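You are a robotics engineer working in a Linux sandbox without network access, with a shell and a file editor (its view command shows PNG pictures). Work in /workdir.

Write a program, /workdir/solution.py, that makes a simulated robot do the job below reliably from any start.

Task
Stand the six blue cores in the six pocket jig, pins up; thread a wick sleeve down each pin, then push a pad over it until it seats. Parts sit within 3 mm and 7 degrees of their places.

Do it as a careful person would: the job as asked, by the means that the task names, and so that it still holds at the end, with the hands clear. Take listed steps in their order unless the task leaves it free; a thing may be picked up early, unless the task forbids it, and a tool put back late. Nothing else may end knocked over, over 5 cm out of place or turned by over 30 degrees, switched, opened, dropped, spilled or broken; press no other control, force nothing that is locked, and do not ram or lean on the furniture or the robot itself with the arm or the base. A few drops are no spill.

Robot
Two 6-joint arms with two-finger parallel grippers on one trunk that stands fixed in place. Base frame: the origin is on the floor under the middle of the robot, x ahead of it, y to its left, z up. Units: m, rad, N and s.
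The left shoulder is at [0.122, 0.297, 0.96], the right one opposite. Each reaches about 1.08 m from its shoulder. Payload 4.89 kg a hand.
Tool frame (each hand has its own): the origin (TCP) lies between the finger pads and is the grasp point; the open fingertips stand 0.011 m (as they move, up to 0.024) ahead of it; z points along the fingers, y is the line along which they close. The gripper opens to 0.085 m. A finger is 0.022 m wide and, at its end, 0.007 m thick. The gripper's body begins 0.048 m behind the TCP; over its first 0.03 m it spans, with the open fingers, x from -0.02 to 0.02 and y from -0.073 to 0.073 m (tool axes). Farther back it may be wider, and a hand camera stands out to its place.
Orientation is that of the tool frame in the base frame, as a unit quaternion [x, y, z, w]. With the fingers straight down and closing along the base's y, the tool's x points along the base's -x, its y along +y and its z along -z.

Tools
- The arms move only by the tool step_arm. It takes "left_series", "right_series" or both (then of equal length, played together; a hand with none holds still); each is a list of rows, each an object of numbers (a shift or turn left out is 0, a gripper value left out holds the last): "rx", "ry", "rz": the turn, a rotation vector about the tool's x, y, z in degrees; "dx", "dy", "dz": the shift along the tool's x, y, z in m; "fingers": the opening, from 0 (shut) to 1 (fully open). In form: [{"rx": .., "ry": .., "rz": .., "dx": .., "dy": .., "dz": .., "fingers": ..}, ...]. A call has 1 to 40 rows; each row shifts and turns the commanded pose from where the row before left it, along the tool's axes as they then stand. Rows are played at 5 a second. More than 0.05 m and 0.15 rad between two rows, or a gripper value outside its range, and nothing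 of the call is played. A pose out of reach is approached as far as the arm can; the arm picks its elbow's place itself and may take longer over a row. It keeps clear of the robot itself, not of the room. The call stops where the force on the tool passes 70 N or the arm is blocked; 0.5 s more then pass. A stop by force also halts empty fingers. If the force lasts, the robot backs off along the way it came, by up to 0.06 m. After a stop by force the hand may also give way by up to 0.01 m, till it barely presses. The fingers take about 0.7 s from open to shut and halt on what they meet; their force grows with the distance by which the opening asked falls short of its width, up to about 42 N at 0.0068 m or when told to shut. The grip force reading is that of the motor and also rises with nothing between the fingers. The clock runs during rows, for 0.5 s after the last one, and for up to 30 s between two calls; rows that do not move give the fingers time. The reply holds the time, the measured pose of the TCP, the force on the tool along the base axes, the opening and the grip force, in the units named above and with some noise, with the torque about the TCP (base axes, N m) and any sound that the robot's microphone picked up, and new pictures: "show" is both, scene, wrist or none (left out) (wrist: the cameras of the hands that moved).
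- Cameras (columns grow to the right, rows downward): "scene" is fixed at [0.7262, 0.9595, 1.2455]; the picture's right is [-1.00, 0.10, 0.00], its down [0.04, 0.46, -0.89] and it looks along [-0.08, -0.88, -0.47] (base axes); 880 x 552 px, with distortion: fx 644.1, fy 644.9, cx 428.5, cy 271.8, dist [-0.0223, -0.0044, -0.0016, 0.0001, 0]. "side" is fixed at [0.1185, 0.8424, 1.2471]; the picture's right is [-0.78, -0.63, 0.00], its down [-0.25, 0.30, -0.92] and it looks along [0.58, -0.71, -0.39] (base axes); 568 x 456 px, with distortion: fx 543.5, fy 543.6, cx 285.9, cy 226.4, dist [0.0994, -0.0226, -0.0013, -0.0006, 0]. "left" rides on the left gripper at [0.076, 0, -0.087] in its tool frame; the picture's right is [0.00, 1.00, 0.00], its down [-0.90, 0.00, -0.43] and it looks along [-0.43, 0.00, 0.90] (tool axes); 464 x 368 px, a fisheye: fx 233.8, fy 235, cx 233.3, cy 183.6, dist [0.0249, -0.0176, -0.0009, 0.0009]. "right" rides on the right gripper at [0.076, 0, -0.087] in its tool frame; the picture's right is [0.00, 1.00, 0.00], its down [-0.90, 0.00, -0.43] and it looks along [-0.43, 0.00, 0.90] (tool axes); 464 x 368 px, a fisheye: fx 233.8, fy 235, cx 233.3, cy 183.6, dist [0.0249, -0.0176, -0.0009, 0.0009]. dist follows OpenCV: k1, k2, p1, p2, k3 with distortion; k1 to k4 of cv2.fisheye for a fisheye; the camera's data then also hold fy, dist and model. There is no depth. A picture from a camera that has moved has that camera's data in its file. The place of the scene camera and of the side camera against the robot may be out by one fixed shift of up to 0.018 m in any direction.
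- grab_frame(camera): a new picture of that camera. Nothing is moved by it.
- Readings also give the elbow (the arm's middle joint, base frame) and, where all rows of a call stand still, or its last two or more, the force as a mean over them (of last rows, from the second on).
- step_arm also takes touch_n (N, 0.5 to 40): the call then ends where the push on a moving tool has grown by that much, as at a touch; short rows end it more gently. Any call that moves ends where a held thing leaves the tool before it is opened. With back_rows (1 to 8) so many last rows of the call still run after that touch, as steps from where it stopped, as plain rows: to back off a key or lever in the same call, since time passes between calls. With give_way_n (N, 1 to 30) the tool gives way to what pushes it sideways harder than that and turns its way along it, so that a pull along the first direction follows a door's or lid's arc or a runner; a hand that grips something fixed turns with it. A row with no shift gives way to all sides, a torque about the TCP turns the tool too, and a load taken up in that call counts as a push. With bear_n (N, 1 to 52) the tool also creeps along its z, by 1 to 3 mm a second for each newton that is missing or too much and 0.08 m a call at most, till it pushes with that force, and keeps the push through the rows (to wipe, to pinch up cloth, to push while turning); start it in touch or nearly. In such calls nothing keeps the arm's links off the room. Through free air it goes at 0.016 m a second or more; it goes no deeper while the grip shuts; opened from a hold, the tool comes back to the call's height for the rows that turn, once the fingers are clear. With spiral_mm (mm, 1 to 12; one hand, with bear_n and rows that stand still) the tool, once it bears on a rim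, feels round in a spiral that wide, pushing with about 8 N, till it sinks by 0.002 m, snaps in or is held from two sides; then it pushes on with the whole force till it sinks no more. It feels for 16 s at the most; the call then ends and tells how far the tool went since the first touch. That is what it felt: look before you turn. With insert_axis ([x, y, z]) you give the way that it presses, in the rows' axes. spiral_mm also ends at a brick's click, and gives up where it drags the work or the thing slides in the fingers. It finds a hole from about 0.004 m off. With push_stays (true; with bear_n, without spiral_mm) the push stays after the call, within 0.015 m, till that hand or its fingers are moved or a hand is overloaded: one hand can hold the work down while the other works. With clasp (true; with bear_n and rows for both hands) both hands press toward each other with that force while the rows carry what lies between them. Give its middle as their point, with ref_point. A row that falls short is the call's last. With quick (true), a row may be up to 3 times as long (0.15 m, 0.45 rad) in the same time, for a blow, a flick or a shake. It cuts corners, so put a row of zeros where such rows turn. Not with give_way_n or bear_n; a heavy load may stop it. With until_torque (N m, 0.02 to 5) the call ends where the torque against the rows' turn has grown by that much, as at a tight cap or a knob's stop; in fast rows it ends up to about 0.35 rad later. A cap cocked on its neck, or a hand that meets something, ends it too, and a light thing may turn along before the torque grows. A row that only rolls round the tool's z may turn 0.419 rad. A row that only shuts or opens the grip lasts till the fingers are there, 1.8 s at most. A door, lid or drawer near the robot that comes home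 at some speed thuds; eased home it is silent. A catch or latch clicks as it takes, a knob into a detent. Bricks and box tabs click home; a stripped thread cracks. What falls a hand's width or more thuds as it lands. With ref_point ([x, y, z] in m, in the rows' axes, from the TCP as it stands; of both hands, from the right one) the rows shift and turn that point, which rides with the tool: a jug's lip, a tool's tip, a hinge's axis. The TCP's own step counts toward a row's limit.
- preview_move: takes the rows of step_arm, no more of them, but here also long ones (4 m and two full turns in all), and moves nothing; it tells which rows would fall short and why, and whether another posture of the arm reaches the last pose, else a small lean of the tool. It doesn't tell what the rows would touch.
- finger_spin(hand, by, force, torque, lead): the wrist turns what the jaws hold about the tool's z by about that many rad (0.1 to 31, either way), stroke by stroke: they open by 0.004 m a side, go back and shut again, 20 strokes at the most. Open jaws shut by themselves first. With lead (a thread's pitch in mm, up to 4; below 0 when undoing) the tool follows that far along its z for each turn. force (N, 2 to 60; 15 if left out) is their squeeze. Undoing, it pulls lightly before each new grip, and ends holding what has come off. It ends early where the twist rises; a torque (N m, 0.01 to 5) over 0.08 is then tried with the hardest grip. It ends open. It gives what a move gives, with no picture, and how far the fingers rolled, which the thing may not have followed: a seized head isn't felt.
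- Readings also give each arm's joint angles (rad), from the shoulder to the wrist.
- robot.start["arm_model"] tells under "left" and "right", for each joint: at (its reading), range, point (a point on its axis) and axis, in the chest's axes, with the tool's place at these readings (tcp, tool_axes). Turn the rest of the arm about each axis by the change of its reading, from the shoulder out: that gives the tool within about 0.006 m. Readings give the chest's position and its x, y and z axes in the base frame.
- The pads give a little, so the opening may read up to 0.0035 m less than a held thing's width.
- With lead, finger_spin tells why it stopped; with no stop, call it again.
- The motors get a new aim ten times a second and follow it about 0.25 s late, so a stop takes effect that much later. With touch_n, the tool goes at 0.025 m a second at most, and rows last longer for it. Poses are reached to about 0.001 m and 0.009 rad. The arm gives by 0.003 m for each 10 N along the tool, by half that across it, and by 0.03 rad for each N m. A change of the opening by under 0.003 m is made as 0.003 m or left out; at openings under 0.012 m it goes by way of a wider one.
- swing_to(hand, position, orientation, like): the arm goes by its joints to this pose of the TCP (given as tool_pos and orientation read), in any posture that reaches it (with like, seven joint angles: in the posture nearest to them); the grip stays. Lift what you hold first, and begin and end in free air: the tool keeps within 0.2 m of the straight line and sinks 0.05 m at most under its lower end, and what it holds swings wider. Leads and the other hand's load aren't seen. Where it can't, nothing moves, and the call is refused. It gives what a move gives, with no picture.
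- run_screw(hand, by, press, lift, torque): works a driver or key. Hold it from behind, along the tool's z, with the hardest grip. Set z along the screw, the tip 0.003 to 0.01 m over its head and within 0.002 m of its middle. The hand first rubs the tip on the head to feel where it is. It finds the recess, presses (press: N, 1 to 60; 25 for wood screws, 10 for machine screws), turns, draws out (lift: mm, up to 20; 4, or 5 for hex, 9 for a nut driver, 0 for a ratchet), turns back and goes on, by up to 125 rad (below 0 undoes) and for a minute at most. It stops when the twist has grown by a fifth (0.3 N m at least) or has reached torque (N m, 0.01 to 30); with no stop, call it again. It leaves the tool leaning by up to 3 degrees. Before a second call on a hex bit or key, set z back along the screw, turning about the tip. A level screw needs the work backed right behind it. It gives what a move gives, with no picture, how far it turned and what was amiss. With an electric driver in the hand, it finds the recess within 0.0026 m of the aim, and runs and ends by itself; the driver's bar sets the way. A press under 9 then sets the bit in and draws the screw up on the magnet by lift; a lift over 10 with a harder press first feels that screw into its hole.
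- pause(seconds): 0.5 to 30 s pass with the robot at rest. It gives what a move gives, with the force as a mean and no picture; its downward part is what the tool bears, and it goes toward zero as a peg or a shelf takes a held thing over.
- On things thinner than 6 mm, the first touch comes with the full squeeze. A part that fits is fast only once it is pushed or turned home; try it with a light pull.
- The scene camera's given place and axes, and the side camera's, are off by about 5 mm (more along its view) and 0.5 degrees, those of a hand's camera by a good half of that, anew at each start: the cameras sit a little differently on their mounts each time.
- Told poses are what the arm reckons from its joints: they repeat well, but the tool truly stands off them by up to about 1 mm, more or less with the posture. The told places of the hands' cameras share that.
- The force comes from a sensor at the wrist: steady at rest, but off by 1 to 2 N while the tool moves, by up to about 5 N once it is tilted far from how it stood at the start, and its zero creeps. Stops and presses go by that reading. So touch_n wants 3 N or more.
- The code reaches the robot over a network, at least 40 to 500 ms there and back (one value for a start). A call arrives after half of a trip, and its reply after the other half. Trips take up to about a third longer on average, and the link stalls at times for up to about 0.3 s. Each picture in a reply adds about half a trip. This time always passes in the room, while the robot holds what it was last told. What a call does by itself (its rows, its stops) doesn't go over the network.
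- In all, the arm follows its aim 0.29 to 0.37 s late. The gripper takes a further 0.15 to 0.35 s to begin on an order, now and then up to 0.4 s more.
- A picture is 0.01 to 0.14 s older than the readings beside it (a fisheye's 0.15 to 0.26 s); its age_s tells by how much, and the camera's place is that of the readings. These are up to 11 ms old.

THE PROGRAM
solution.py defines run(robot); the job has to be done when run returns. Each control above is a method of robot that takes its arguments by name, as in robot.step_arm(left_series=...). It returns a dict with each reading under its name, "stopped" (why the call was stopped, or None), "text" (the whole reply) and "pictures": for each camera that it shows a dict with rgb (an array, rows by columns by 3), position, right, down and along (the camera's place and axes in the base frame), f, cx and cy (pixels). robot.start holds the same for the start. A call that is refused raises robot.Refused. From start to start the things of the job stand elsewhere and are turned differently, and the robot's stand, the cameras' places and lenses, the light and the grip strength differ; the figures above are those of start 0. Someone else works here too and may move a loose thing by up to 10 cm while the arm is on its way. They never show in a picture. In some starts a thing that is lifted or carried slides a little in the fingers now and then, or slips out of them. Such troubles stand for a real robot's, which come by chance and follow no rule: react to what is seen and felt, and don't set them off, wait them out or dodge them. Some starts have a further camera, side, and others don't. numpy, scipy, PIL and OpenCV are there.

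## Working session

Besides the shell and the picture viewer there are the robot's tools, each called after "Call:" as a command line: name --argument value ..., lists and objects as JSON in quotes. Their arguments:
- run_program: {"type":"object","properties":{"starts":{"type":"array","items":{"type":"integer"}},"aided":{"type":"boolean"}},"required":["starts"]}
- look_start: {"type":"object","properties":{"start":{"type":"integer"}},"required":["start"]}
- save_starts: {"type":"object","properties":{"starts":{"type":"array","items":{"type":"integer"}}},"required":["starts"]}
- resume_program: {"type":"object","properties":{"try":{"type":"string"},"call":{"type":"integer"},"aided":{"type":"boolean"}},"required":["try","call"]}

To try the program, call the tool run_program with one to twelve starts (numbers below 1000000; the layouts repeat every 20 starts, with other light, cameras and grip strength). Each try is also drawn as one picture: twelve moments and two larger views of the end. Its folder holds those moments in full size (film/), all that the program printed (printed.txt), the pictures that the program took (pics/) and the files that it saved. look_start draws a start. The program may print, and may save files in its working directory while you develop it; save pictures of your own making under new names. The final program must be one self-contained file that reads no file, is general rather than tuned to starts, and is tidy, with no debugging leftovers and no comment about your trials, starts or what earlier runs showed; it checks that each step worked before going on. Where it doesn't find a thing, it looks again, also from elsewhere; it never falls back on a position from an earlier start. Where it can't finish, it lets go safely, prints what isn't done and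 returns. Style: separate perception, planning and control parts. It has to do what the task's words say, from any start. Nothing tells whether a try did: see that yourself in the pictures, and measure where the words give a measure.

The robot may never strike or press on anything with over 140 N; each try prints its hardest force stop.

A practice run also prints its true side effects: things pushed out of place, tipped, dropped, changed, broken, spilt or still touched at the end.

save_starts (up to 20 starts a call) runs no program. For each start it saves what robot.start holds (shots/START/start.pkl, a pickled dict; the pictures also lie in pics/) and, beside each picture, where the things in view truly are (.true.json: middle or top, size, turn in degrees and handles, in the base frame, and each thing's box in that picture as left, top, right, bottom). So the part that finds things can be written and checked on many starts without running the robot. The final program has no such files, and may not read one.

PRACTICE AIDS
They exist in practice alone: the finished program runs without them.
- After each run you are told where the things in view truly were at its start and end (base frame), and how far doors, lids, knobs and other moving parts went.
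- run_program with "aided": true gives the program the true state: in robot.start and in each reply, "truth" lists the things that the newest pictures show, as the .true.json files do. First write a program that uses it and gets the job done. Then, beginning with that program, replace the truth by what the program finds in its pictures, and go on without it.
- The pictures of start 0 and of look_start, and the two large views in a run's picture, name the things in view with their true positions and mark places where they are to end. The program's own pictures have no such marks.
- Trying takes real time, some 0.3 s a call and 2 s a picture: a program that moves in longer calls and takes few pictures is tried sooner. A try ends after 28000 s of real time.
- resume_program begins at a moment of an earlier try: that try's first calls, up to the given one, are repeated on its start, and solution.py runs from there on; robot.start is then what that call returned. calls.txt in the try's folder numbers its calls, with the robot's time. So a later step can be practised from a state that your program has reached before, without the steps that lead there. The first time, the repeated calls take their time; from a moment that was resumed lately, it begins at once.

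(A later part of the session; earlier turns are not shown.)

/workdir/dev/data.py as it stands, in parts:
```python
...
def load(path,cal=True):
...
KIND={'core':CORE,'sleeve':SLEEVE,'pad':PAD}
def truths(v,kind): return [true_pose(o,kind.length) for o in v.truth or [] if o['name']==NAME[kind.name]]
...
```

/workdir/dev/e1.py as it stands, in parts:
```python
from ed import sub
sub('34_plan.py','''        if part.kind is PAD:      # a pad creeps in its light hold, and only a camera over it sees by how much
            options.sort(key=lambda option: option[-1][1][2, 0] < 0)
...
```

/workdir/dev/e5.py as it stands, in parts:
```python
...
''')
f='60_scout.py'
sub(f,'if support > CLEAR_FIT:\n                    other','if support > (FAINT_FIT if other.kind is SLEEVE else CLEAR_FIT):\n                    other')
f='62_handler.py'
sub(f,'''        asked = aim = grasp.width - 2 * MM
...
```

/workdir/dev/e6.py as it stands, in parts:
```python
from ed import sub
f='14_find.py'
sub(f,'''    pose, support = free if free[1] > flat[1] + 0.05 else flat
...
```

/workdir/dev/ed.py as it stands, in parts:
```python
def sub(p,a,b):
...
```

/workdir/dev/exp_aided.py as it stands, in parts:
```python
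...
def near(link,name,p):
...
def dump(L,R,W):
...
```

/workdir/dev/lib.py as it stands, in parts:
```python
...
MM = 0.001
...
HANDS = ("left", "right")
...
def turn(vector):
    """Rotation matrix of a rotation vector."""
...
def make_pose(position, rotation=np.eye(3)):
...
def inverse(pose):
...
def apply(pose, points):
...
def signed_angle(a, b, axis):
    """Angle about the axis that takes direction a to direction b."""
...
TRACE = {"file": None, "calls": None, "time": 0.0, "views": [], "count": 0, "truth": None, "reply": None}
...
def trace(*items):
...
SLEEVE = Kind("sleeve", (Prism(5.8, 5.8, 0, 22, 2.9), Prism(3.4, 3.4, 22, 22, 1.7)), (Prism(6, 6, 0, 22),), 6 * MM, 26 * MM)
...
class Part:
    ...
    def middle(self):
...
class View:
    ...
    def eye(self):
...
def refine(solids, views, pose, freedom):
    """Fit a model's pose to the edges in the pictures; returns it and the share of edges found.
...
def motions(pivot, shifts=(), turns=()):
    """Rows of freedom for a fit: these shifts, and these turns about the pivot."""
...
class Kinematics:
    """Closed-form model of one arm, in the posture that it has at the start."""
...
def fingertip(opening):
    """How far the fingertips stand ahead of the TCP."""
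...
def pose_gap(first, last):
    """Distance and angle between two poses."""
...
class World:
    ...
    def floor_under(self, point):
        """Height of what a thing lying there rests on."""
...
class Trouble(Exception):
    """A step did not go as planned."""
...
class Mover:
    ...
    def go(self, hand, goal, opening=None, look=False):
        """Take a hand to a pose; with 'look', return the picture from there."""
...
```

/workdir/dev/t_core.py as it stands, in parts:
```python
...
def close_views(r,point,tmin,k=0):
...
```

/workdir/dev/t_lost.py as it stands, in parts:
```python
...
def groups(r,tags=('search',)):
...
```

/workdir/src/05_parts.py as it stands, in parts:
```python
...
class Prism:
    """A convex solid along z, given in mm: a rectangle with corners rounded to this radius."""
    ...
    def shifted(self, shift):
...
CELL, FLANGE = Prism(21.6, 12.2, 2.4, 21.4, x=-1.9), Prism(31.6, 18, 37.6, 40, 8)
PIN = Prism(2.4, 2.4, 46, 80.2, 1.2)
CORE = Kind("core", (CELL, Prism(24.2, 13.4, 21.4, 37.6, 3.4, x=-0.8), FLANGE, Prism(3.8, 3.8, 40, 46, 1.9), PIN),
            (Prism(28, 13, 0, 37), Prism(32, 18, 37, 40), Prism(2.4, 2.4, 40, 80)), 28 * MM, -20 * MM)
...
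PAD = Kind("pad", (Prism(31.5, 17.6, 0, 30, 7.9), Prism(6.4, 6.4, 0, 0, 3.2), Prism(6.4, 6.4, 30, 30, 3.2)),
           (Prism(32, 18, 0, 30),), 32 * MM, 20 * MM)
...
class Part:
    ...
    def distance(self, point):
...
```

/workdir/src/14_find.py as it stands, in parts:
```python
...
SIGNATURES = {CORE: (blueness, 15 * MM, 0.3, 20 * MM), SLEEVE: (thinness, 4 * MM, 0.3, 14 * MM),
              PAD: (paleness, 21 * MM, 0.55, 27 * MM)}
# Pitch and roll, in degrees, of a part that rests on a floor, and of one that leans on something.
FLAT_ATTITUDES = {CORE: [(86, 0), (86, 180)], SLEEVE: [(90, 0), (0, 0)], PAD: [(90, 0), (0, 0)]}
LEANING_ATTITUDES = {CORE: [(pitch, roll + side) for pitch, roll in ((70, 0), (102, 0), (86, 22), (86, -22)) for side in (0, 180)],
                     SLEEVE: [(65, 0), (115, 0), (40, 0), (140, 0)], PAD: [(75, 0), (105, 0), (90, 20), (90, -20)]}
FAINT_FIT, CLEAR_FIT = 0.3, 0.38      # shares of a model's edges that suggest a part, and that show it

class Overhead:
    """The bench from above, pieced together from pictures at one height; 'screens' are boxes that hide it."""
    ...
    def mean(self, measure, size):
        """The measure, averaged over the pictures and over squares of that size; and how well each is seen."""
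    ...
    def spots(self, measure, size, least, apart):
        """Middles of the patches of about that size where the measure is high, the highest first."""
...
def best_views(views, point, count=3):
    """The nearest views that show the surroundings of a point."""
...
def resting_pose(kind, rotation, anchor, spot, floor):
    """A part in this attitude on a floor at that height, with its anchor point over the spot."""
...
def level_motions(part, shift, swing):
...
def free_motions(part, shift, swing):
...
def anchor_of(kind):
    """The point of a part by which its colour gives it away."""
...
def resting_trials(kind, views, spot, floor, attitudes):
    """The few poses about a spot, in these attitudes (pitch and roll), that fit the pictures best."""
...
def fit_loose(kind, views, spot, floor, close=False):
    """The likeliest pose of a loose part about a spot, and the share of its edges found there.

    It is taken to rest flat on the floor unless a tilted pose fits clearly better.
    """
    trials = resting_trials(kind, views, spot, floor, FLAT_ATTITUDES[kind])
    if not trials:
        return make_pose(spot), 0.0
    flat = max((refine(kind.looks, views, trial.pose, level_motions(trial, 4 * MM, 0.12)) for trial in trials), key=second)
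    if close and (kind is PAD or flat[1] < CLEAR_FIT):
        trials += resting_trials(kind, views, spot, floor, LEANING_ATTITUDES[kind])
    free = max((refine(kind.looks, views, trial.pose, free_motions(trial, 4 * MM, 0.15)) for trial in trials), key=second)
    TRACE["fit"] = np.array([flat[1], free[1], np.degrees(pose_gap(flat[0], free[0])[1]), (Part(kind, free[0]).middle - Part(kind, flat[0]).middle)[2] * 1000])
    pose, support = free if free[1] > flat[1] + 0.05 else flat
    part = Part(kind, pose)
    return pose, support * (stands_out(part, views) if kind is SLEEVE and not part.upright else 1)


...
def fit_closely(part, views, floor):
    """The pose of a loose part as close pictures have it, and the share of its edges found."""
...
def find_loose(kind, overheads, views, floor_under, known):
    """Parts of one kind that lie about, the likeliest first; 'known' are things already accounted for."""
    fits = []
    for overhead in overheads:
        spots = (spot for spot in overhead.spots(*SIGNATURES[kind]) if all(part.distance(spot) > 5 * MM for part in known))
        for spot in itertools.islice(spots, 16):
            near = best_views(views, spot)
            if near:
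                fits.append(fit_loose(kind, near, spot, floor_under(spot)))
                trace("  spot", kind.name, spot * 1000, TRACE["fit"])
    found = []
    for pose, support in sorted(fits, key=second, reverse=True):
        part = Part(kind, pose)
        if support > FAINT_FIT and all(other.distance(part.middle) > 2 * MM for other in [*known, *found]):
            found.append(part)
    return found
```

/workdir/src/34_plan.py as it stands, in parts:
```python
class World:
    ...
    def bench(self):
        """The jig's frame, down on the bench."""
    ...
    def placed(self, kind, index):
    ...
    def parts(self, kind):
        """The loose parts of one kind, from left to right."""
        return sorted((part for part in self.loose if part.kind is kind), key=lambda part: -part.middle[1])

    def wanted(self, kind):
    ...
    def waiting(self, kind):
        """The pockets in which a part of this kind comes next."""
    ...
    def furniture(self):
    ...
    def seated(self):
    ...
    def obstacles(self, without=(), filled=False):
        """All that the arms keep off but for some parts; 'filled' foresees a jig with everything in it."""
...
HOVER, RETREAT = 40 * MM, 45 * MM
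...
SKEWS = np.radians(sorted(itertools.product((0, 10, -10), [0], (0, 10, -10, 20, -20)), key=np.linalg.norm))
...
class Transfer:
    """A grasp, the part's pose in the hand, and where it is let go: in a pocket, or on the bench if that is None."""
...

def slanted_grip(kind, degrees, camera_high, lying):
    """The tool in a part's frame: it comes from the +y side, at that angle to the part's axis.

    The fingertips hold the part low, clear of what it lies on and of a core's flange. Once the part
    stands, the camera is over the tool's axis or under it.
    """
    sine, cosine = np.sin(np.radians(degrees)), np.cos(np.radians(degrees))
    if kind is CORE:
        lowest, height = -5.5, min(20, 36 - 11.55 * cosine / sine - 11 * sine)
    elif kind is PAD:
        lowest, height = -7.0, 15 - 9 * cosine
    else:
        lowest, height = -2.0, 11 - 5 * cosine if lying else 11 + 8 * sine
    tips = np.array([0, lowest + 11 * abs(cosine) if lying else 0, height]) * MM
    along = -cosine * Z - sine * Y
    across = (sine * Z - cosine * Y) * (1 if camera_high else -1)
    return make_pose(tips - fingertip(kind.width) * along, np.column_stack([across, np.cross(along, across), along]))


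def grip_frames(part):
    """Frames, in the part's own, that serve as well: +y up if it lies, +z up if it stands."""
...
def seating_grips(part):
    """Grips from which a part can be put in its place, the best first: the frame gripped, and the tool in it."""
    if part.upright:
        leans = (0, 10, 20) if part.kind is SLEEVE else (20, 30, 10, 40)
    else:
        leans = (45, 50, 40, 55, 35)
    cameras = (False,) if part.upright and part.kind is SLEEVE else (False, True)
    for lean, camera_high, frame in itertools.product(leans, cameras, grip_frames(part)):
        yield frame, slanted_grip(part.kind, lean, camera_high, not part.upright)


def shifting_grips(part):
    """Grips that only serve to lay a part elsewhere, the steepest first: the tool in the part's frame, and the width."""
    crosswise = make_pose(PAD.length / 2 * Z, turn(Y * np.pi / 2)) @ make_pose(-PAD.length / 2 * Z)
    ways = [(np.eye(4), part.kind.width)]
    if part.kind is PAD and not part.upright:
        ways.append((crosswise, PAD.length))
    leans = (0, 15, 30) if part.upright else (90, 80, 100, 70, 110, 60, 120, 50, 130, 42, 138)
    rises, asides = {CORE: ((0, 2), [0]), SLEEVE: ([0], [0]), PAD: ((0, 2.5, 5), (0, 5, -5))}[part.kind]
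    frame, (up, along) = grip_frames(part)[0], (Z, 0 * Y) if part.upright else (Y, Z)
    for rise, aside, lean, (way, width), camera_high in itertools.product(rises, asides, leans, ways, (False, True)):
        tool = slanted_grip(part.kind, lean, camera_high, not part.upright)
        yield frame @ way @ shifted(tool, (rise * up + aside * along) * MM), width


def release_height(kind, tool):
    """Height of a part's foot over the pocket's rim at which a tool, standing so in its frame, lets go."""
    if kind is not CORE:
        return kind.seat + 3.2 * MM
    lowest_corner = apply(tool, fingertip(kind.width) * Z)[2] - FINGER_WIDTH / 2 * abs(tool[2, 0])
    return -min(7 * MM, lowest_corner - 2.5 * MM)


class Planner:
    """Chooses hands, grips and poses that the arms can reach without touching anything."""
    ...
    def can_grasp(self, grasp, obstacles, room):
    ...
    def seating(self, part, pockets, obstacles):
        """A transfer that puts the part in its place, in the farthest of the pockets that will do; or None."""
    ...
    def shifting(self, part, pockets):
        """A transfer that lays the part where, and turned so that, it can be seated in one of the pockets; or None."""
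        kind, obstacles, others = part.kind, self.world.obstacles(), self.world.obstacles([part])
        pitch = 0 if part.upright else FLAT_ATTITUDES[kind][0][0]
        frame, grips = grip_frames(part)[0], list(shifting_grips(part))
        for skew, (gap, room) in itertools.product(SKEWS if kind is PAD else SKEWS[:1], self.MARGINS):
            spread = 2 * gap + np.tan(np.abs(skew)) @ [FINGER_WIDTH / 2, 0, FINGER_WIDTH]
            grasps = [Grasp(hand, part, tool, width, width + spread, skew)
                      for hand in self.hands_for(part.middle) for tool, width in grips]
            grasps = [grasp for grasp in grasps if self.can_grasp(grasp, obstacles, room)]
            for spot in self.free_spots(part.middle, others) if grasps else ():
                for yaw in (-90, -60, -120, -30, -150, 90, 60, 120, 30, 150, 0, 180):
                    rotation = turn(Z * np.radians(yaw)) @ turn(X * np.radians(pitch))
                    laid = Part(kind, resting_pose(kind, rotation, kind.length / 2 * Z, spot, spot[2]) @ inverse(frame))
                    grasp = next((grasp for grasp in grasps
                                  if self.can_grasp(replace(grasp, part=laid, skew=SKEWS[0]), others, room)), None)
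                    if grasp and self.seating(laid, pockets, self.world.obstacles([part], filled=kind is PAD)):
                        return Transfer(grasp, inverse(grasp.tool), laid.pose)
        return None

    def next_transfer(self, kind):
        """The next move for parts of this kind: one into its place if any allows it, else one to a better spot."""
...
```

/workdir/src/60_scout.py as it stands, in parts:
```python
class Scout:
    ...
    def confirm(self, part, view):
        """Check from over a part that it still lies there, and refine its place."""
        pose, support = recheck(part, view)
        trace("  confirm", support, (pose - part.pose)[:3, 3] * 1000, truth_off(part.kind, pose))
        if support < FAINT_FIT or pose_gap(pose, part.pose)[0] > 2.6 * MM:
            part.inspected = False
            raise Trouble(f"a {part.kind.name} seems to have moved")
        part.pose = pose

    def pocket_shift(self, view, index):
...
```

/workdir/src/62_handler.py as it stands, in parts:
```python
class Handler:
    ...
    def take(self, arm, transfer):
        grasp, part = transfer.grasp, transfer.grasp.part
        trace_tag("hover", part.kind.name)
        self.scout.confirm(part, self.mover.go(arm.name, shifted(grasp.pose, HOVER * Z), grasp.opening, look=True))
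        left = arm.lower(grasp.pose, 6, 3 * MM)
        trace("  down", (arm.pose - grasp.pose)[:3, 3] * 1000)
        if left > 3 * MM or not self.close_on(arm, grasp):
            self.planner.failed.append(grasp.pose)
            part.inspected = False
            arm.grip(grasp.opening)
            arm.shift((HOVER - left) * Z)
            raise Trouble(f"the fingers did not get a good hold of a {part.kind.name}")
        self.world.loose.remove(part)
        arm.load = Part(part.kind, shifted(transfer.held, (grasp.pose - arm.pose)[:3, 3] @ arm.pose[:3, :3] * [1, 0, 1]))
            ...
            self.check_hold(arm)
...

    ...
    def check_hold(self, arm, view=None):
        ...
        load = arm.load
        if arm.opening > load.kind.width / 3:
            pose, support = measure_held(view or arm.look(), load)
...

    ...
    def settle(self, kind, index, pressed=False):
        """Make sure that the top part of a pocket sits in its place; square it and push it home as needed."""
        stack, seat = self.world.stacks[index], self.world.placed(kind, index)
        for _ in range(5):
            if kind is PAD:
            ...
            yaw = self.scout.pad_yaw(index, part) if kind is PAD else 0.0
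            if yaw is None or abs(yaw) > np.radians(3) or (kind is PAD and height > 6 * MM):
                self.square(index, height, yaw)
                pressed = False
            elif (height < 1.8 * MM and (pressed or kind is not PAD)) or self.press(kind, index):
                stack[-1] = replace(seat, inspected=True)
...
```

```bash
cd /workdir/dev; cat > t_yaw.py <<'E'
import re,glob,numpy as np
E=[]
for f in sorted(glob.glob('/workdir/runs/01[789]_start*/trace.txt')):
    e=[]
    for l in open(f):
        m=re.search(r'#\d+   yaw ([-\d.]+) T:\[(.*?)\] yaw ([-\d]+)/',l)
        if m and np.linalg.norm(np.array(m.group(2).split(),float))<6:
            t=(float(m.group(3))-90+90)%180-90;e.append((float(m.group(1))-t,t))
    e=np.array(e);E.append(e);print(f.split('/')[-2],len(e),e[:,0].mean().round(1),e[:,0].std().round(1),np.sort(e[:,0])[[0,-1]].round(1),'true',np.sort(np.abs(e[:,1]))[-3:])
E=np.vstack(E);print(np.percentile(np.abs(E[:,0]),[50,90,95,99,100]))
E
python3 t_yaw.py; cat > t_insp2.py <<'E'
from t_lost import *
import time
def variants(kind,views,spot,floor):
    trials=resting_trials(kind,views,spot,floor,FLAT_ATTITUDES[kind])
    flat=max((refine(kind.looks,views,t.pose,level_motions(t,4*MM,0.12)) for t in trials),key=second)
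    raised=refine(kind.looks,views,flat[0],motions(Part(kind,flat[0]).middle,2*MM*np.eye(3),[0.03*Z]))
    free=max((refine(kind.looks,views,t.pose,free_motions(t,4*MM,0.15)) for t in trials),key=second)
    return flat,raised,free
R={}
for r in sorted(glob.glob('/workdir/runs/01[89]_start*'))[int(sys.argv[1])::2]:
    d=pickle.load(open(r+'/log.pkl','rb'));seen=set()
    for g,W in groups(r,('inspect',)):
        for k in range(0,len(g)-2,3):
            v=g[k:k+3];kind=KIND[v[0].tag.split()[1]]
            if kind is SLEEVE or v[0].tag!=v[2].tag: continue
            for P in truths(v[1],kind):
                p=Part(kind,P);near=best_views(v,p.middle);key=tuple(p.middle.round(3))
                if len(near)==3 and np.linalg.norm(near[0].eye-p.middle)<0.18 and p.middle[2]<0.776 and key not in seen and not p.upright:
                    seen.add(key)
                    F=variants(kind,near,apply(P,anchor_of(kind)),W.floor_under(p.middle))
                    R.setdefault(kind.name,[]).append([[*((Part(kind,Q).middle-p.middle)*1000),np.degrees(np.arcsin(abs(Q[2,0]))),np.degrees(np.arccos(Q[2,2])),s] for Q,s in F])
pickle.dump(R,open('/tmp/insp%s.pkl'%sys.argv[1],'wb'))
E
python3 t_insp2.py 0 & python3 t_insp2.py 1; wait; python3 - <<'E'
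import pickle,numpy as np
np.set_printoptions(precision=2,suppress=True,linewidth=200)
A,B=[pickle.load(open('/tmp/insp%d.pkl'%i,'rb')) for i in (0,1)]
for k in A:
    a=np.array(A[k]+B[k]);print(k,len(a))
    for i,n in enumerate(('flat','raised','free')): print(' ',n,'mean',a[:,i].mean(0),'sd',a[:,i].std(0),'sup',np.percentile(a[:,i,5],[0,5,50]))
    g=a[:,2,5]-np.maximum(a[:,1,5],a[:,0,5]);print('  gain free over raised',np.sort(g)[-8:],'rolls',a[np.argsort(g)[-8:],2,3],'gain over flat >0.05:',(a[:,2,5]-a[:,0,5]>0.05).sum())
E
```

```text
017_start1 18 -0.1 1.7 [-3.9  3.3] true [1. 2. 2.]
017_start22 18 0.2 1.6 [-4.7  3. ] true [ 2.  3. 15.]
017_start4 15 0.1 1.6 [-5.2  2. ] true [3. 3. 9.]
017_start6 13 0.1 0.6 [-1.  1.] true [ 2.  2. 15.]
018_start0 9 0.3 0.6 [-0.2  1.4] true [ 2.  2. 16.]
018_start11 11 0.8 0.8 [-1.3  1.7] true [4. 6. 7.]
018_start13 13 -0.2 1.0 [-2.2  1.2] true [3. 3. 3.]
018_start14 14 -0.1 0.9 [-1.5  1.4] true [2. 4. 5.]
018_start22 13 0.3 1.2 [-1.5  3.2] true [2. 3. 6.]
018_start25 10 0.3 0.6 [-0.8  1.2] true [2. 3. 6.]
018_start3 9 0.2 0.9 [-0.9  1.6] true [3. 3. 4.]
018_start6 14 0.3 1.0 [-1.3  3.4] true [2. 4. 5.]
018_start8 16 1.1 1.3 [-2.3  2.8] true [3. 3. 4.]
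018_start9 9 0.2 0.8 [-1.  2.] true [2. 3. 3.]
019_start10 17 2.0 2.2 [-3.  6.] true [3. 3. 3.]
019_start12 16 -0.0 1.4 [-3.2  2.4] true [ 3.  3. 10.]
019_start15 16 1.2 2.0 [-2.2  4.2] true [2. 2. 6.]
019_start2 11 0.3 0.9 [-0.9  1.6] true [ 1. 14. 16.]
019_start5 8 0.0 0.5 [-0.7  1. ] true [1. 2. 2.]
019_start7 11 0.0 1.3 [-2.7  2.6] true [2. 2. 7.]
[0.77  2.36  3.45  4.898 5.99 ]
pad 77
  flat mean [ 0.32 -0.11 -0.11  0.   90.    0.51] sd [1.06 0.54 0.44 0.   0.   0.07] sup [0.35 0.39 0.52]
  raised mean [ 0.1  -0.04  0.36  0.   90.    0.55] sd [1.06 0.51 0.66 0.   0.   0.07] sup [0.36 0.43 0.56]
  free mean [ 0.11 -0.06  0.38  1.32 89.58  0.55] sd [1.05 0.5  0.67 1.16 0.56 0.07] sup [0.37 0.43 0.57]
  gain free over raised [0.02 0.02 0.02 0.03 0.03 0.03 0.03 0.03] rolls [2.31 1.83 0.06 0.3  6.33 4.22 2.6  0.22] gain over flat >0.05: 22
core 112
  flat mean [ 0.04 -0.48  0.22  0.   86.    0.47] sd [0.67 0.6  0.6  0.   0.   0.05] sup [0.18 0.4  0.47]
  raised mean [-0.09 -0.45  0.57  0.   86.    0.5 ] sd [0.78 0.58 0.91 0.   0.   0.05] sup [0.18 0.42 0.51]
  free mean [ 0.02 -0.43  0.56  1.6  85.49  0.51] sd [0.79 0.57 0.76 1.38 0.66 0.05] sup [0.21 0.44 0.52]
  gain free over raised [0.02 0.03 0.03 0.03 0.03 0.03 0.04 0.04] rolls [4.92 7.57 1.44 1.41 0.87 2.18 3.13 3.44] gain over flat >0.05: 37
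```

```bash
cd /workdir/dev; cat > e7.py <<'E'
from ed import sub
f='14_find.py'
sub(f,'''FLAT_ATTITUDES = {CORE: [(86, 0), (86, 180)], SLEEVE: [(90, 0), (0, 0)], PAD: [(90, 0), (0, 0)]}
LEANING_ATTITUDES = {CORE: [(pitch, roll + side) for pitch, roll in ((70, 0), (102, 0), (86, 22), (86, -22)) for side in (0, 180)],
                     SLEEVE: [(65, 0), (115, 0), (40, 0), (140, 0)], PAD: [(75, 0), (105, 0), (90, 20), (90, -20)]}
''','''FLAT_ATTITUDES = {CORE: [(86, 0), (86, 180), (86, 90), (86, -90), (0, 0)], SLEEVE: [(90, 0), (0, 0)], PAD: [(90, 0), (0, 0)]}
LEANING_ATTITUDES = {CORE: list(itertools.product((73, 87, 101), range(0, 360, 30))),
                     SLEEVE: [(65, 0), (115, 0), (40, 0), (140, 0)],
                     PAD: [(75, 0), (105, 0), (90, 20), (90, -20), (90, 45), (90, -45), (90, 90), (55, 0), (125, 0)]}
''')
sub(f,'''    flat = max((refine(kind.looks, views, trial.pose, level_motions(trial, 4 * MM, 0.12)) for trial in trials), key=second)
    if close and (kind is PAD or flat[1] < CLEAR_FIT):
        trials += resting_trials(kind, views, spot, floor, LEANING_ATTITUDES[kind])
    free = max((refine(kind.looks, views, trial.pose, free_motions(trial, 4 * MM, 0.15)) for trial in trials), key=second)
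    TRACE["fit"] = np.array([flat[1], free[1], np.degrees(pose_gap(flat[0], free[0])[1]), (Part(kind, free[0]).middle - Part(kind, flat[0]).middle)[2] * 1000])
    pose, support = free if free[1] > flat[1] + 0.05 else flat
''','''    pose, _ = max((refine(kind.looks, views, trial.pose, level_motions(trial, 4 * MM, 0.12)) for trial in trials), key=second)
    _, support = refine(kind.looks, views, pose, motions(pose[:3, 3], 2 * MM * np.eye(3)))
    if close and (kind is PAD or support < CLEAR_FIT + 0.03):
        trials += resting_trials(kind, views, spot, floor, LEANING_ATTITUDES[kind])
    free = max((refine(kind.looks, views, trial.pose, free_motions(trial, 4 * MM, 0.15)) for trial in trials), key=second)
    TRACE["fit"] = np.array([support, free[1], np.degrees(pose_gap(pose, free[0])[1]), (Part(kind, free[0]).middle - Part(kind, pose).middle)[2] * 1000])
    if free[1] > support + 0.045:
        pose, support = free
''')
sub(f,'''        spots = (spot for spot in overhead.spots(*SIGNATURES[kind]) if all(part.distance(spot) > 5 * MM for part in known))
''','''        spots = (spot for spot in overhead.spots(*SIGNATURES[kind])
                 if all(part.distance([*spot[:2], part.middle[2]]) > 5 * MM for part in known))
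''')
sub(f,'''        if support > FAINT_FIT and all(other''','''        if (support > FAINT_FIT or kind is CORE) and all(other''')

f='34_plan.py'
sub(f,'''        """The loose parts of one kind, from left to right."""
        return sorted((part for part in self.loose if part.kind is kind), key=lambda part: -part.middle[1])
''','''        """The loose parts of one kind, the nearest to the jig first, so that none is carried over the others."""
        parts = (part for part in self.loose if part.kind is kind)
        return sorted(parts, key=lambda part: np.linalg.norm(part.middle - self.jig[:3, 3]))
''')
sub(f,'''def slanted_grip(kind, degrees, camera_high, lying):
    """The tool in a part's frame: it comes from the +y side, at that angle to the part's axis.

    The fingertips hold the part low, clear of what it lies on and of a core's flange. Once the part
    stands, the camera is over the tool's axis or under it.
    """
    sine, cosine = np.sin(np.radians(degrees)), np.cos(np.radians(degrees))
    if kind is CORE:
        lowest, height = -5.5, min(20, 36 - 11.55 * cosine / sine - 11 * sine)
    elif kind is PAD:
        lowest, height = -7.0, 15 - 9 * cosine
    else:
        lowest, height = -2.0, 11 - 5 * cosine if lying else 11 + 8 * sine
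    tips = np.array([0, lowest + 11 * abs(cosine) if lying else 0, height]) * MM
    along = -cosine * Z - sine * Y
    across = (sine * Z - cosine * Y) * (1 if camera_high else -1)
    return make_pose(tips - fingertip(kind.width) * along, np.column_stack([across, np.cross(along, across), along]))
''','''def slanted_tool(degrees, camera_high, width, height, depth=None):
    """The tool in a part's frame: it comes from the +y side, at that angle to the part's axis.

    The fingertips stand at that height (mm) on the axis, or with their corners that deep beyond it.
    Once the part stands, the camera is over the tool's axis or under it.
    """
    sine, cosine = np.sin(np.radians(degrees)), np.cos(np.radians(degrees))
    tips = np.array([0, 0 if depth is None else 11 * abs(cosine) - depth, height]) * MM
    along = -cosine * Z - sine * Y
    across = (sine * Z - cosine * Y) * (1 if camera_high else -1)
    return make_pose(tips - fingertip(width) * along, np.column_stack([across, np.cross(along, across), along]))


def body_grip(part, degrees, camera_high):
    """A slanted tool that holds the part low, yet clear of what it lies on and of a core's flange."""
    sine, cosine = np.sin(np.radians(degrees)), np.cos(np.radians(degrees))
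    if part.kind is CORE:
        height, depth = min(20, 36 - 11.55 * cosine / sine - 11 * sine), 5.5
    elif part.kind is PAD:
        height, depth = 15 - 9 * cosine, 7.0
    else:
        height, depth = 11 + 8 * sine if part.upright else 11 - 5 * cosine, 2.0
    return slanted_tool(degrees, camera_high, part.kind.width, height, None if part.upright else depth)


def upward_roll(pose):
    """The turn about a lying part's axis that would point its +y up."""
    return signed_angle(pose[:3, 1], Z, pose[:3, 2])
''')
sub(f,'''    if part.upright:
        leans = (0, 10, 20) if part.kind is SLEEVE else (20, 30, 10, 40)
    else:
        leans = (45, 50, 40, 55, 35)
''','''    leans = (45, 50, 40, 55, 35)
    if part.upright and part.kind is not CORE:
        leans = (0, 10, 20) if part.kind is SLEEVE else (30, 40, 20, 10)
''')
sub(f,'''        yield frame, slanted_grip(part.kind, lean, camera_high, not part.upright)
''','''        yield frame, body_grip(part, lean, camera_high)
''')
sub(f,'''    leans = (0, 15, 30) if part.upright else (90, 80, 100, 70, 110, 60, 120, 50, 130, 42, 138)
''','''    leans = (90, 80, 100, 70, 110, 60, 120, 50, 130, 42, 138)
    if part.upright:
        leans = (35, 45) if part.kind is CORE else (0, 15, 30)
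''')
sub(f,'''        tool = slanted_grip(part.kind, lean, camera_high, not part.upright)
        yield frame @ way @ shifted(tool, (rise * up + aside * along) * MM), width
''','''        yield frame @ way @ shifted(body_grip(part, lean, camera_high), (rise * up + aside * along) * MM), width
    if part.kind is CORE and not part.upright:      # the pin gives a hold however the core is rolled or hemmed in
        for swing, height, lean, camera_high in itertools.product((0, 20, -20), (59, 70), (90, 75, 105, 60, 120), (False, True)):
            roll = make_pose(0, turn(Z * (upward_roll(part.pose) + np.radians(swing))))
            yield roll @ slanted_tool(lean, camera_high, PIN_WIDTH, height, 5), PIN_WIDTH
''')
sub(f,'''        pitch = 0 if part.upright else FLAT_ATTITUDES[kind][0][0]
        frame, grips = grip_frames(part)[0], list(shifting_grips(part))
''','''        grips = list(shifting_grips(part))
''')
sub(f,'''                for yaw in (-90, -60, -120, -30, -150, 90, 60, 120, 30, 150, 0, 180):
                    rotation = turn(Z * np.radians(yaw)) @ turn(X * np.radians(pitch))
                    laid = Part(kind, resting_pose(kind, rotation, kind.length / 2 * Z, spot, spot[2]) @ inverse(frame))
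                    grasp = next((grasp for grasp in grasps
                                  if self.can_grasp(replace(grasp, part=laid, skew=SKEWS[0]), others, room)), None)
                    if grasp and self.seating(laid, pockets, self.world.obstacles([part], filled=kind is PAD)):
                        return Transfer(grasp, inverse(grasp.tool), laid.pose)
''','''                for laid, settled in layings(part, spot):
                    grasp = next((grasp for grasp in grasps
                                  if self.can_grasp(replace(grasp, part=laid, skew=SKEWS[0]), others, room)), None)
                    if grasp and self.seating(settled, pockets, self.world.obstacles([part], filled=kind is PAD)):
                        return Transfer(grasp, inverse(grasp.tool), laid.pose)
''')
sub(f,'''def release_height(''','''def layings(part, spot):
    """Ways to set a part down on a spot, each as it is let go and as it then settles.

    One that lies rolled over need only be turned back half way: it then falls flat by itself.
    """
    kind, frame = part.kind, grip_frames(part)[0]
    pitch, roll = (0, 0) if part.upright else (FLAT_ATTITUDES[kind][0][0], -upward_roll(part.pose @ frame))
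    for yaw, left in itertools.product((-90, -60, -120, -30, -150, 90, 60, 120, 30, 150, 0, 180),
                                       (0, 0.55 * roll) if abs(roll) > 0.3 else [0]):
        flat = turn(Z * np.radians(yaw)) @ turn(X * np.radians(pitch))
        yield [Part(kind, resting_pose(kind, rotation, kind.length / 2 * Z, spot, spot[2]) @ inverse(frame))
               for rotation in (flat @ turn(Z * left), flat)]


def release_height(''')
sub('05_parts.py','''PIN = Prism(2.4, 2.4, 46, 80.2, 1.2)
''','''PIN, PIN_WIDTH = Prism(2.4, 2.4, 46, 80.2, 1.2), 2.4 * MM
''')

f='60_scout.py'
sub(f,'''        if support < FAINT_FIT or pose_gap(pose, part.pose)[0] > 2.6 * MM:
            part.inspected = False
            raise Trouble(f"a {part.kind.name} seems to have moved")
        part.pose = pose
''','''        part.inspected = support > FAINT_FIT and np.linalg.norm(Part(part.kind, pose).middle - part.middle) < 3.3 * MM
        if part.inspected:
            part.pose = pose
        return part.inspected
''')
sub(f,'''        """Check from over a part that it still lies there, and refine its place."""''','''        """Whether a picture from over a part shows it where it was; if so, its place is refined."""''')
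f='62_handler.py'
sub(f,'''        self.scout.confirm(part, self.mover.go(arm.name, shifted(grasp.pose, HOVER * Z), grasp.opening, look=True))
''','''        if not self.scout.confirm(part, self.mover.go(arm.name, shifted(grasp.pose, HOVER * Z), grasp.opening, look=True)):
            self.planner.failed.append(grasp.pose)
            raise Trouble(f"a {part.kind.name} seems to have moved")
''')
sub(f,'if arm.opening > load.kind.width / 3:','if arm.opening > PIN_WIDTH / 3:')
sub(f,'''        stack, seat = self.world.stacks[index], self.world.placed(kind, index)
''','''        stack, seat, squared = self.world.stacks[index], self.world.placed(kind, index), pressed
''')
sub(f,'''abs(yaw) > np.radians(3) or''','''abs(yaw) > np.radians(6.5 if squared else 3) or''')
sub(f,'''                pressed = False
''','''                pressed, squared = False, True
''')
E
python3 e7.py; python3 build.py exp_job.py; grep -n "slanted_grip" ../src/*.py *.py | head; cd ..; grep -h -A3 "^[0-9]* [0-9.]* [a-z]* 1 \[\(14\|36\)\.0\]" runs/019_start15/moves.txt | cut -c1-140 | head -12
cat > dev/t_recov.py <<'E'
from t_core import *
def plan(s,tmin,fix=()):
    G=[(g,W) for g,W in groups(R+s) if g[0].time>tmin];g,W=G[0]
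    st=pickle.load(open(R+s+'/log.pkl','rb'))['start'];P=Planner(W,{h:Kinematics(st,h) for h in HANDS})
    O=[Overhead(g,W.jig,W.furniture()+W.seated(),14*MM)]
    W.loose=[p for p in W.loose if p.kind is not CORE];W.loose+=find_loose(CORE,O,g,W.floor_under,W.loose)
    for p in W.parts(CORE):
        t0=time.time();S=close_views(R+s,p.middle,tmin)
        if S: p.pose,sup=fit_closely(p,S[0],W.floor_under(p.middle))
        print(s,(p.middle*1000).round(),S and round(sup,2),'roll %.0f'%np.degrees(upward_roll(p.pose)),'%.1fs'%(time.time()-t0))
    while W.waiting(CORE):
        t0=time.time();T=P.next_transfer(CORE)
        if not T: print('  none','%.1fs'%(time.time()-t0));break
        g=T.grasp;print('  ',g.hand,T.pocket,'w',g.width*1000,g.opening*1000,'z',g.pose[:3,2],'tip',apply(g.tool,fingertip(g.width)*Z)*1000,'goal',apply(inverse(W.bench),Part(CORE,T.goal).middle)*1000,'roll %.0f'%np.degrees(upward_roll(T.goal)),'toolz',(T.goal@g.tool)[:3,2],'%.1fs'%(time.time()-t0))
        if T.pocket is None:
            g.part.pose=T.goal;f=grip_frames(g.part)[0];g.part.pose=T.goal@make_pose(0,turn(Z*upward_roll(T.goal@f)));g.part.pose[2,3]=W.bench[2,3]+0.0065
        else: W.loose.remove(g.part);W.stacks[T.pocket].append(W.placed(CORE,T.pocket))
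for s,t in (('2',520),('7',400),('10',500),('12',900)): plan(s,t)
E
cd dev; python3 t_recov.py
```

```text
e7.py:39:sub(f,'''def slanted_grip(kind, degrees, camera_high, lying):
e7.py:93:sub(f,'''        yield frame, slanted_grip(part.kind, lean, camera_high, not part.upright)
e7.py:101:sub(f,'''        tool = slanted_grip(part.kind, lean, camera_high, not part.upright)
lib_old.py:1193:def slanted_grip(kind, degrees, camera_high, lying):
lib_old.py:1234:        yield frame, slanted_grip(part.kind, lean, camera_high, not part.upright)
lib_old.py:1247:        tool = slanted_grip(part.kind, lean, camera_high, not part.upright)
t_dbg.py:16:                g=p.pose@grip_frames(p)[0]@slanted_grip(CORE,lean,high,True)
t_dbg3.py:11:    print(i,[(h[0],lean,int(high)) for h in HANDS for lean in(35,40,45,50,55) for high in(False,True) if P.seat_for(h,CORE,slanted_grip(CORE,lean,high,True),[i],O)])
52 177.6 left 1 [36.0] {} [785.7 291.  840.3] [-0.3, 1.0, -3.4] 0.0364 0.1  []
53 179.1 left 1 [0.0] {} [785.7 291.  840.3] [-0.2, 0.8, -3.5] 0.0 22.1  []
54 183.4 left 17 [] {'show': 'wrist'} [770.6 135.4 833.5] [-0.2, 1.1, -2.7] 0.0 21.5  []
55 184.7 left 1 [35.0] {} [771.  136.2 833.6] [-0.3, 0.6, -3.1] 0.0349 0.0  []
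--
161 510.0 left 1 [14.0] {} [722.5 202.9 853.7] [0.2, 0.4, -1.0] 0.014 0.0  []
162 511.3 left 1 [0.0] {} [722.5 202.9 853.7] [0.3, 0.1, -1.0] 0.0 21.9  []
163 513.2 left 5 [] {'show': 'wrist'} [788.9 279.5 895.5] [0.3, 0.1, -0.6] 0.0 21.6  []
164 514.6 left 1 [16.0] {} [788.9 279.4 895.5] [0.5, -0.1, -0.7] 0.0158 0.1  []
--
197 617.3 left 1 [14.0] {} [732.2 142.2 853. ] [0.3, 0.2, -0.3] 0.014 0.1  []
198 618.5 left 1 [0.0] {} [732.2 142.2 853. ] [0.1, 0.2, -0.1] 0.0 21.1  []
2 [656. 324. 780.] 0.43 roll 90 3.1s
   left None w 2.4 12.4 z [ 0.14 -0.13 -0.98] tip [ 2.15 -0.   59.  ] goal [150.  170.   14.7] roll 50 toolz [ 0.21 -0.63 -0.75] 0.3s
   right 5 w 28.0 38.0 z [ 0.66  0.   -0.75] tip [ 0.    2.28 16.67] goal [120.     0.    59.61] roll 0 toolz [ 0.71  0.   -0.71] 0.0s
7 [759. 323. 773.] 0.46 roll -0 2.6s
7 [753. 360. 773.] 0.51 roll 0 2.5s
   left None w 2.4 12.4 z [ 0.07  0.02 -1.  ] tip [ 0. -5. 59.] goal [170.   170.     9.08] roll -0 toolz [-0.07 -0.   -1.  ] 0.2s
   right 4 w 28.0 38.0 z [ 0.66  0.   -0.75] tip [ 0.    2.28 16.67] goal [72.    0.   59.61] roll 0 toolz [ 0.71  0.   -0.71] 0.0s
   left 5 w 28.0 38.0 z [-0.64 -0.14 -0.75] tip [ 0.    2.28 16.67] goal [120.     0.    59.61] roll 0 toolz [ 0.71  0.   -0.71] 0.0s
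10 [886. 303. 773.] 0.48 roll 0 2.3s
10 [872. 344. 773.] 0.48 roll 0 2.6s
   left None w 2.4 12.4 z [-0.07 -0.01 -1.  ] tip [ 0. -5. 59.] goal [270.   130.     9.08] roll -0 toolz [-0.07 -0.   -1.  ] 0.2s
   left 4 w 28.0 38.0 z [ 0.51 -0.05 -0.86] tip [ 0.    0.81 18.9 ] goal [72.  0. 59.] roll 0 toolz [ 0.82  0.   -0.57] 0.0s
   right 5 w 28.0 38.0 z [ 0.66  0.   -0.75] tip [ 0.    2.28 16.67] goal [120.     0.    59.61] roll 0 toolz [ 0.71  0.   -0.71] 0.0s
12 [762. 289. 774.] 0.38 roll 136 18.7s
   left None w 2.4 9.4 z [-0.28  0.3  -0.91] tip [ 0.87  1.97 70.  ] goal [130.    70.     9.08] roll 180 toolz [-0.24  0.37 -0.9 ] 0.3s
   left 5 w 28.0 38.0 z [ 0.33  0.57 -0.75] tip [-0.   -2.28 16.67] goal [120.     0.    59.61] roll 0 toolz [ 0.71  0.   -0.71] 0.0s
```

```bash
cd /workdir; ls; wc -l src/*.py; ls dev; ls runs | tail -20
```

```text
dev
old
pics
runs
shots
solution.py
src
start0
    68 src/00_head.py
    46 src/01_trace.py
   137 src/05_parts.py
   133 src/10_cam.py
   109 src/11_fit.py
    97 src/12_jig.py
   243 src/14_find.py
    78 src/16_measure.py
    86 src/30_kin.py
    36 src/31_hand.py
   111 src/32_world.py
   312 src/34_plan.py
   166 src/50_arm.py
   155 src/60_scout.py
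   233 src/62_handler.py
   106 src/70_job.py
  2116 total
__pycache__
aid.py
ba0.py
base.py
build.py
cache.py
cal_cache
cam.py
data.py
e1.py
e2.py
e3.py
e4.py
e5.py
e6.py
e7.py
ed.py
exp_aided.py
exp_core.py
exp_drop.py
exp_dropjob.py
exp_head.py
exp_job.py
exp_pad.py
exp_pad2.py
exp_sleeve.py
exp_survey.py
exp_x.py
layouts.pkl
layouts.py
lib.py
lib_old.py
mk_worlds.py
mont.py
plot.py
stat_held.py
stat_pad.py
stat_slide.py
t_bin.py
t_cal.py
t_confirm.py
t_core.py
t_dbg.py
t_dbg2.py
t_dbg3.py
t_dbg4.py
t_end.py
t_find.py
t_fing.py
t_fit.py
t_held.py
t_held2.py
t_hover.py
t_insp.py
t_insp2.py
t_lean.py
t_lost.py
t_lost2.py
t_lost3.py
t_lost4.py
t_lost5.py
t_nook.py
t_nook2.py
t_ov.py
t_plan.py
t_recov.py
t_shape.py
t_show.py
t_sl.py
t_stack.py
t_stack0.py
t_stack2.py
t_stack3.py
t_stack4.py
t_stand.py
t_tray.py
t_yaw.py
017_start1
017_start22
017_start4
017_start6
018_start0
018_start11
018_start13
018_start14
018_start22
018_start25
018_start3
018_start6
018_start8
018_start9
019_start10
019_start12
019_start15
019_start2
019_start5
019_start7
```

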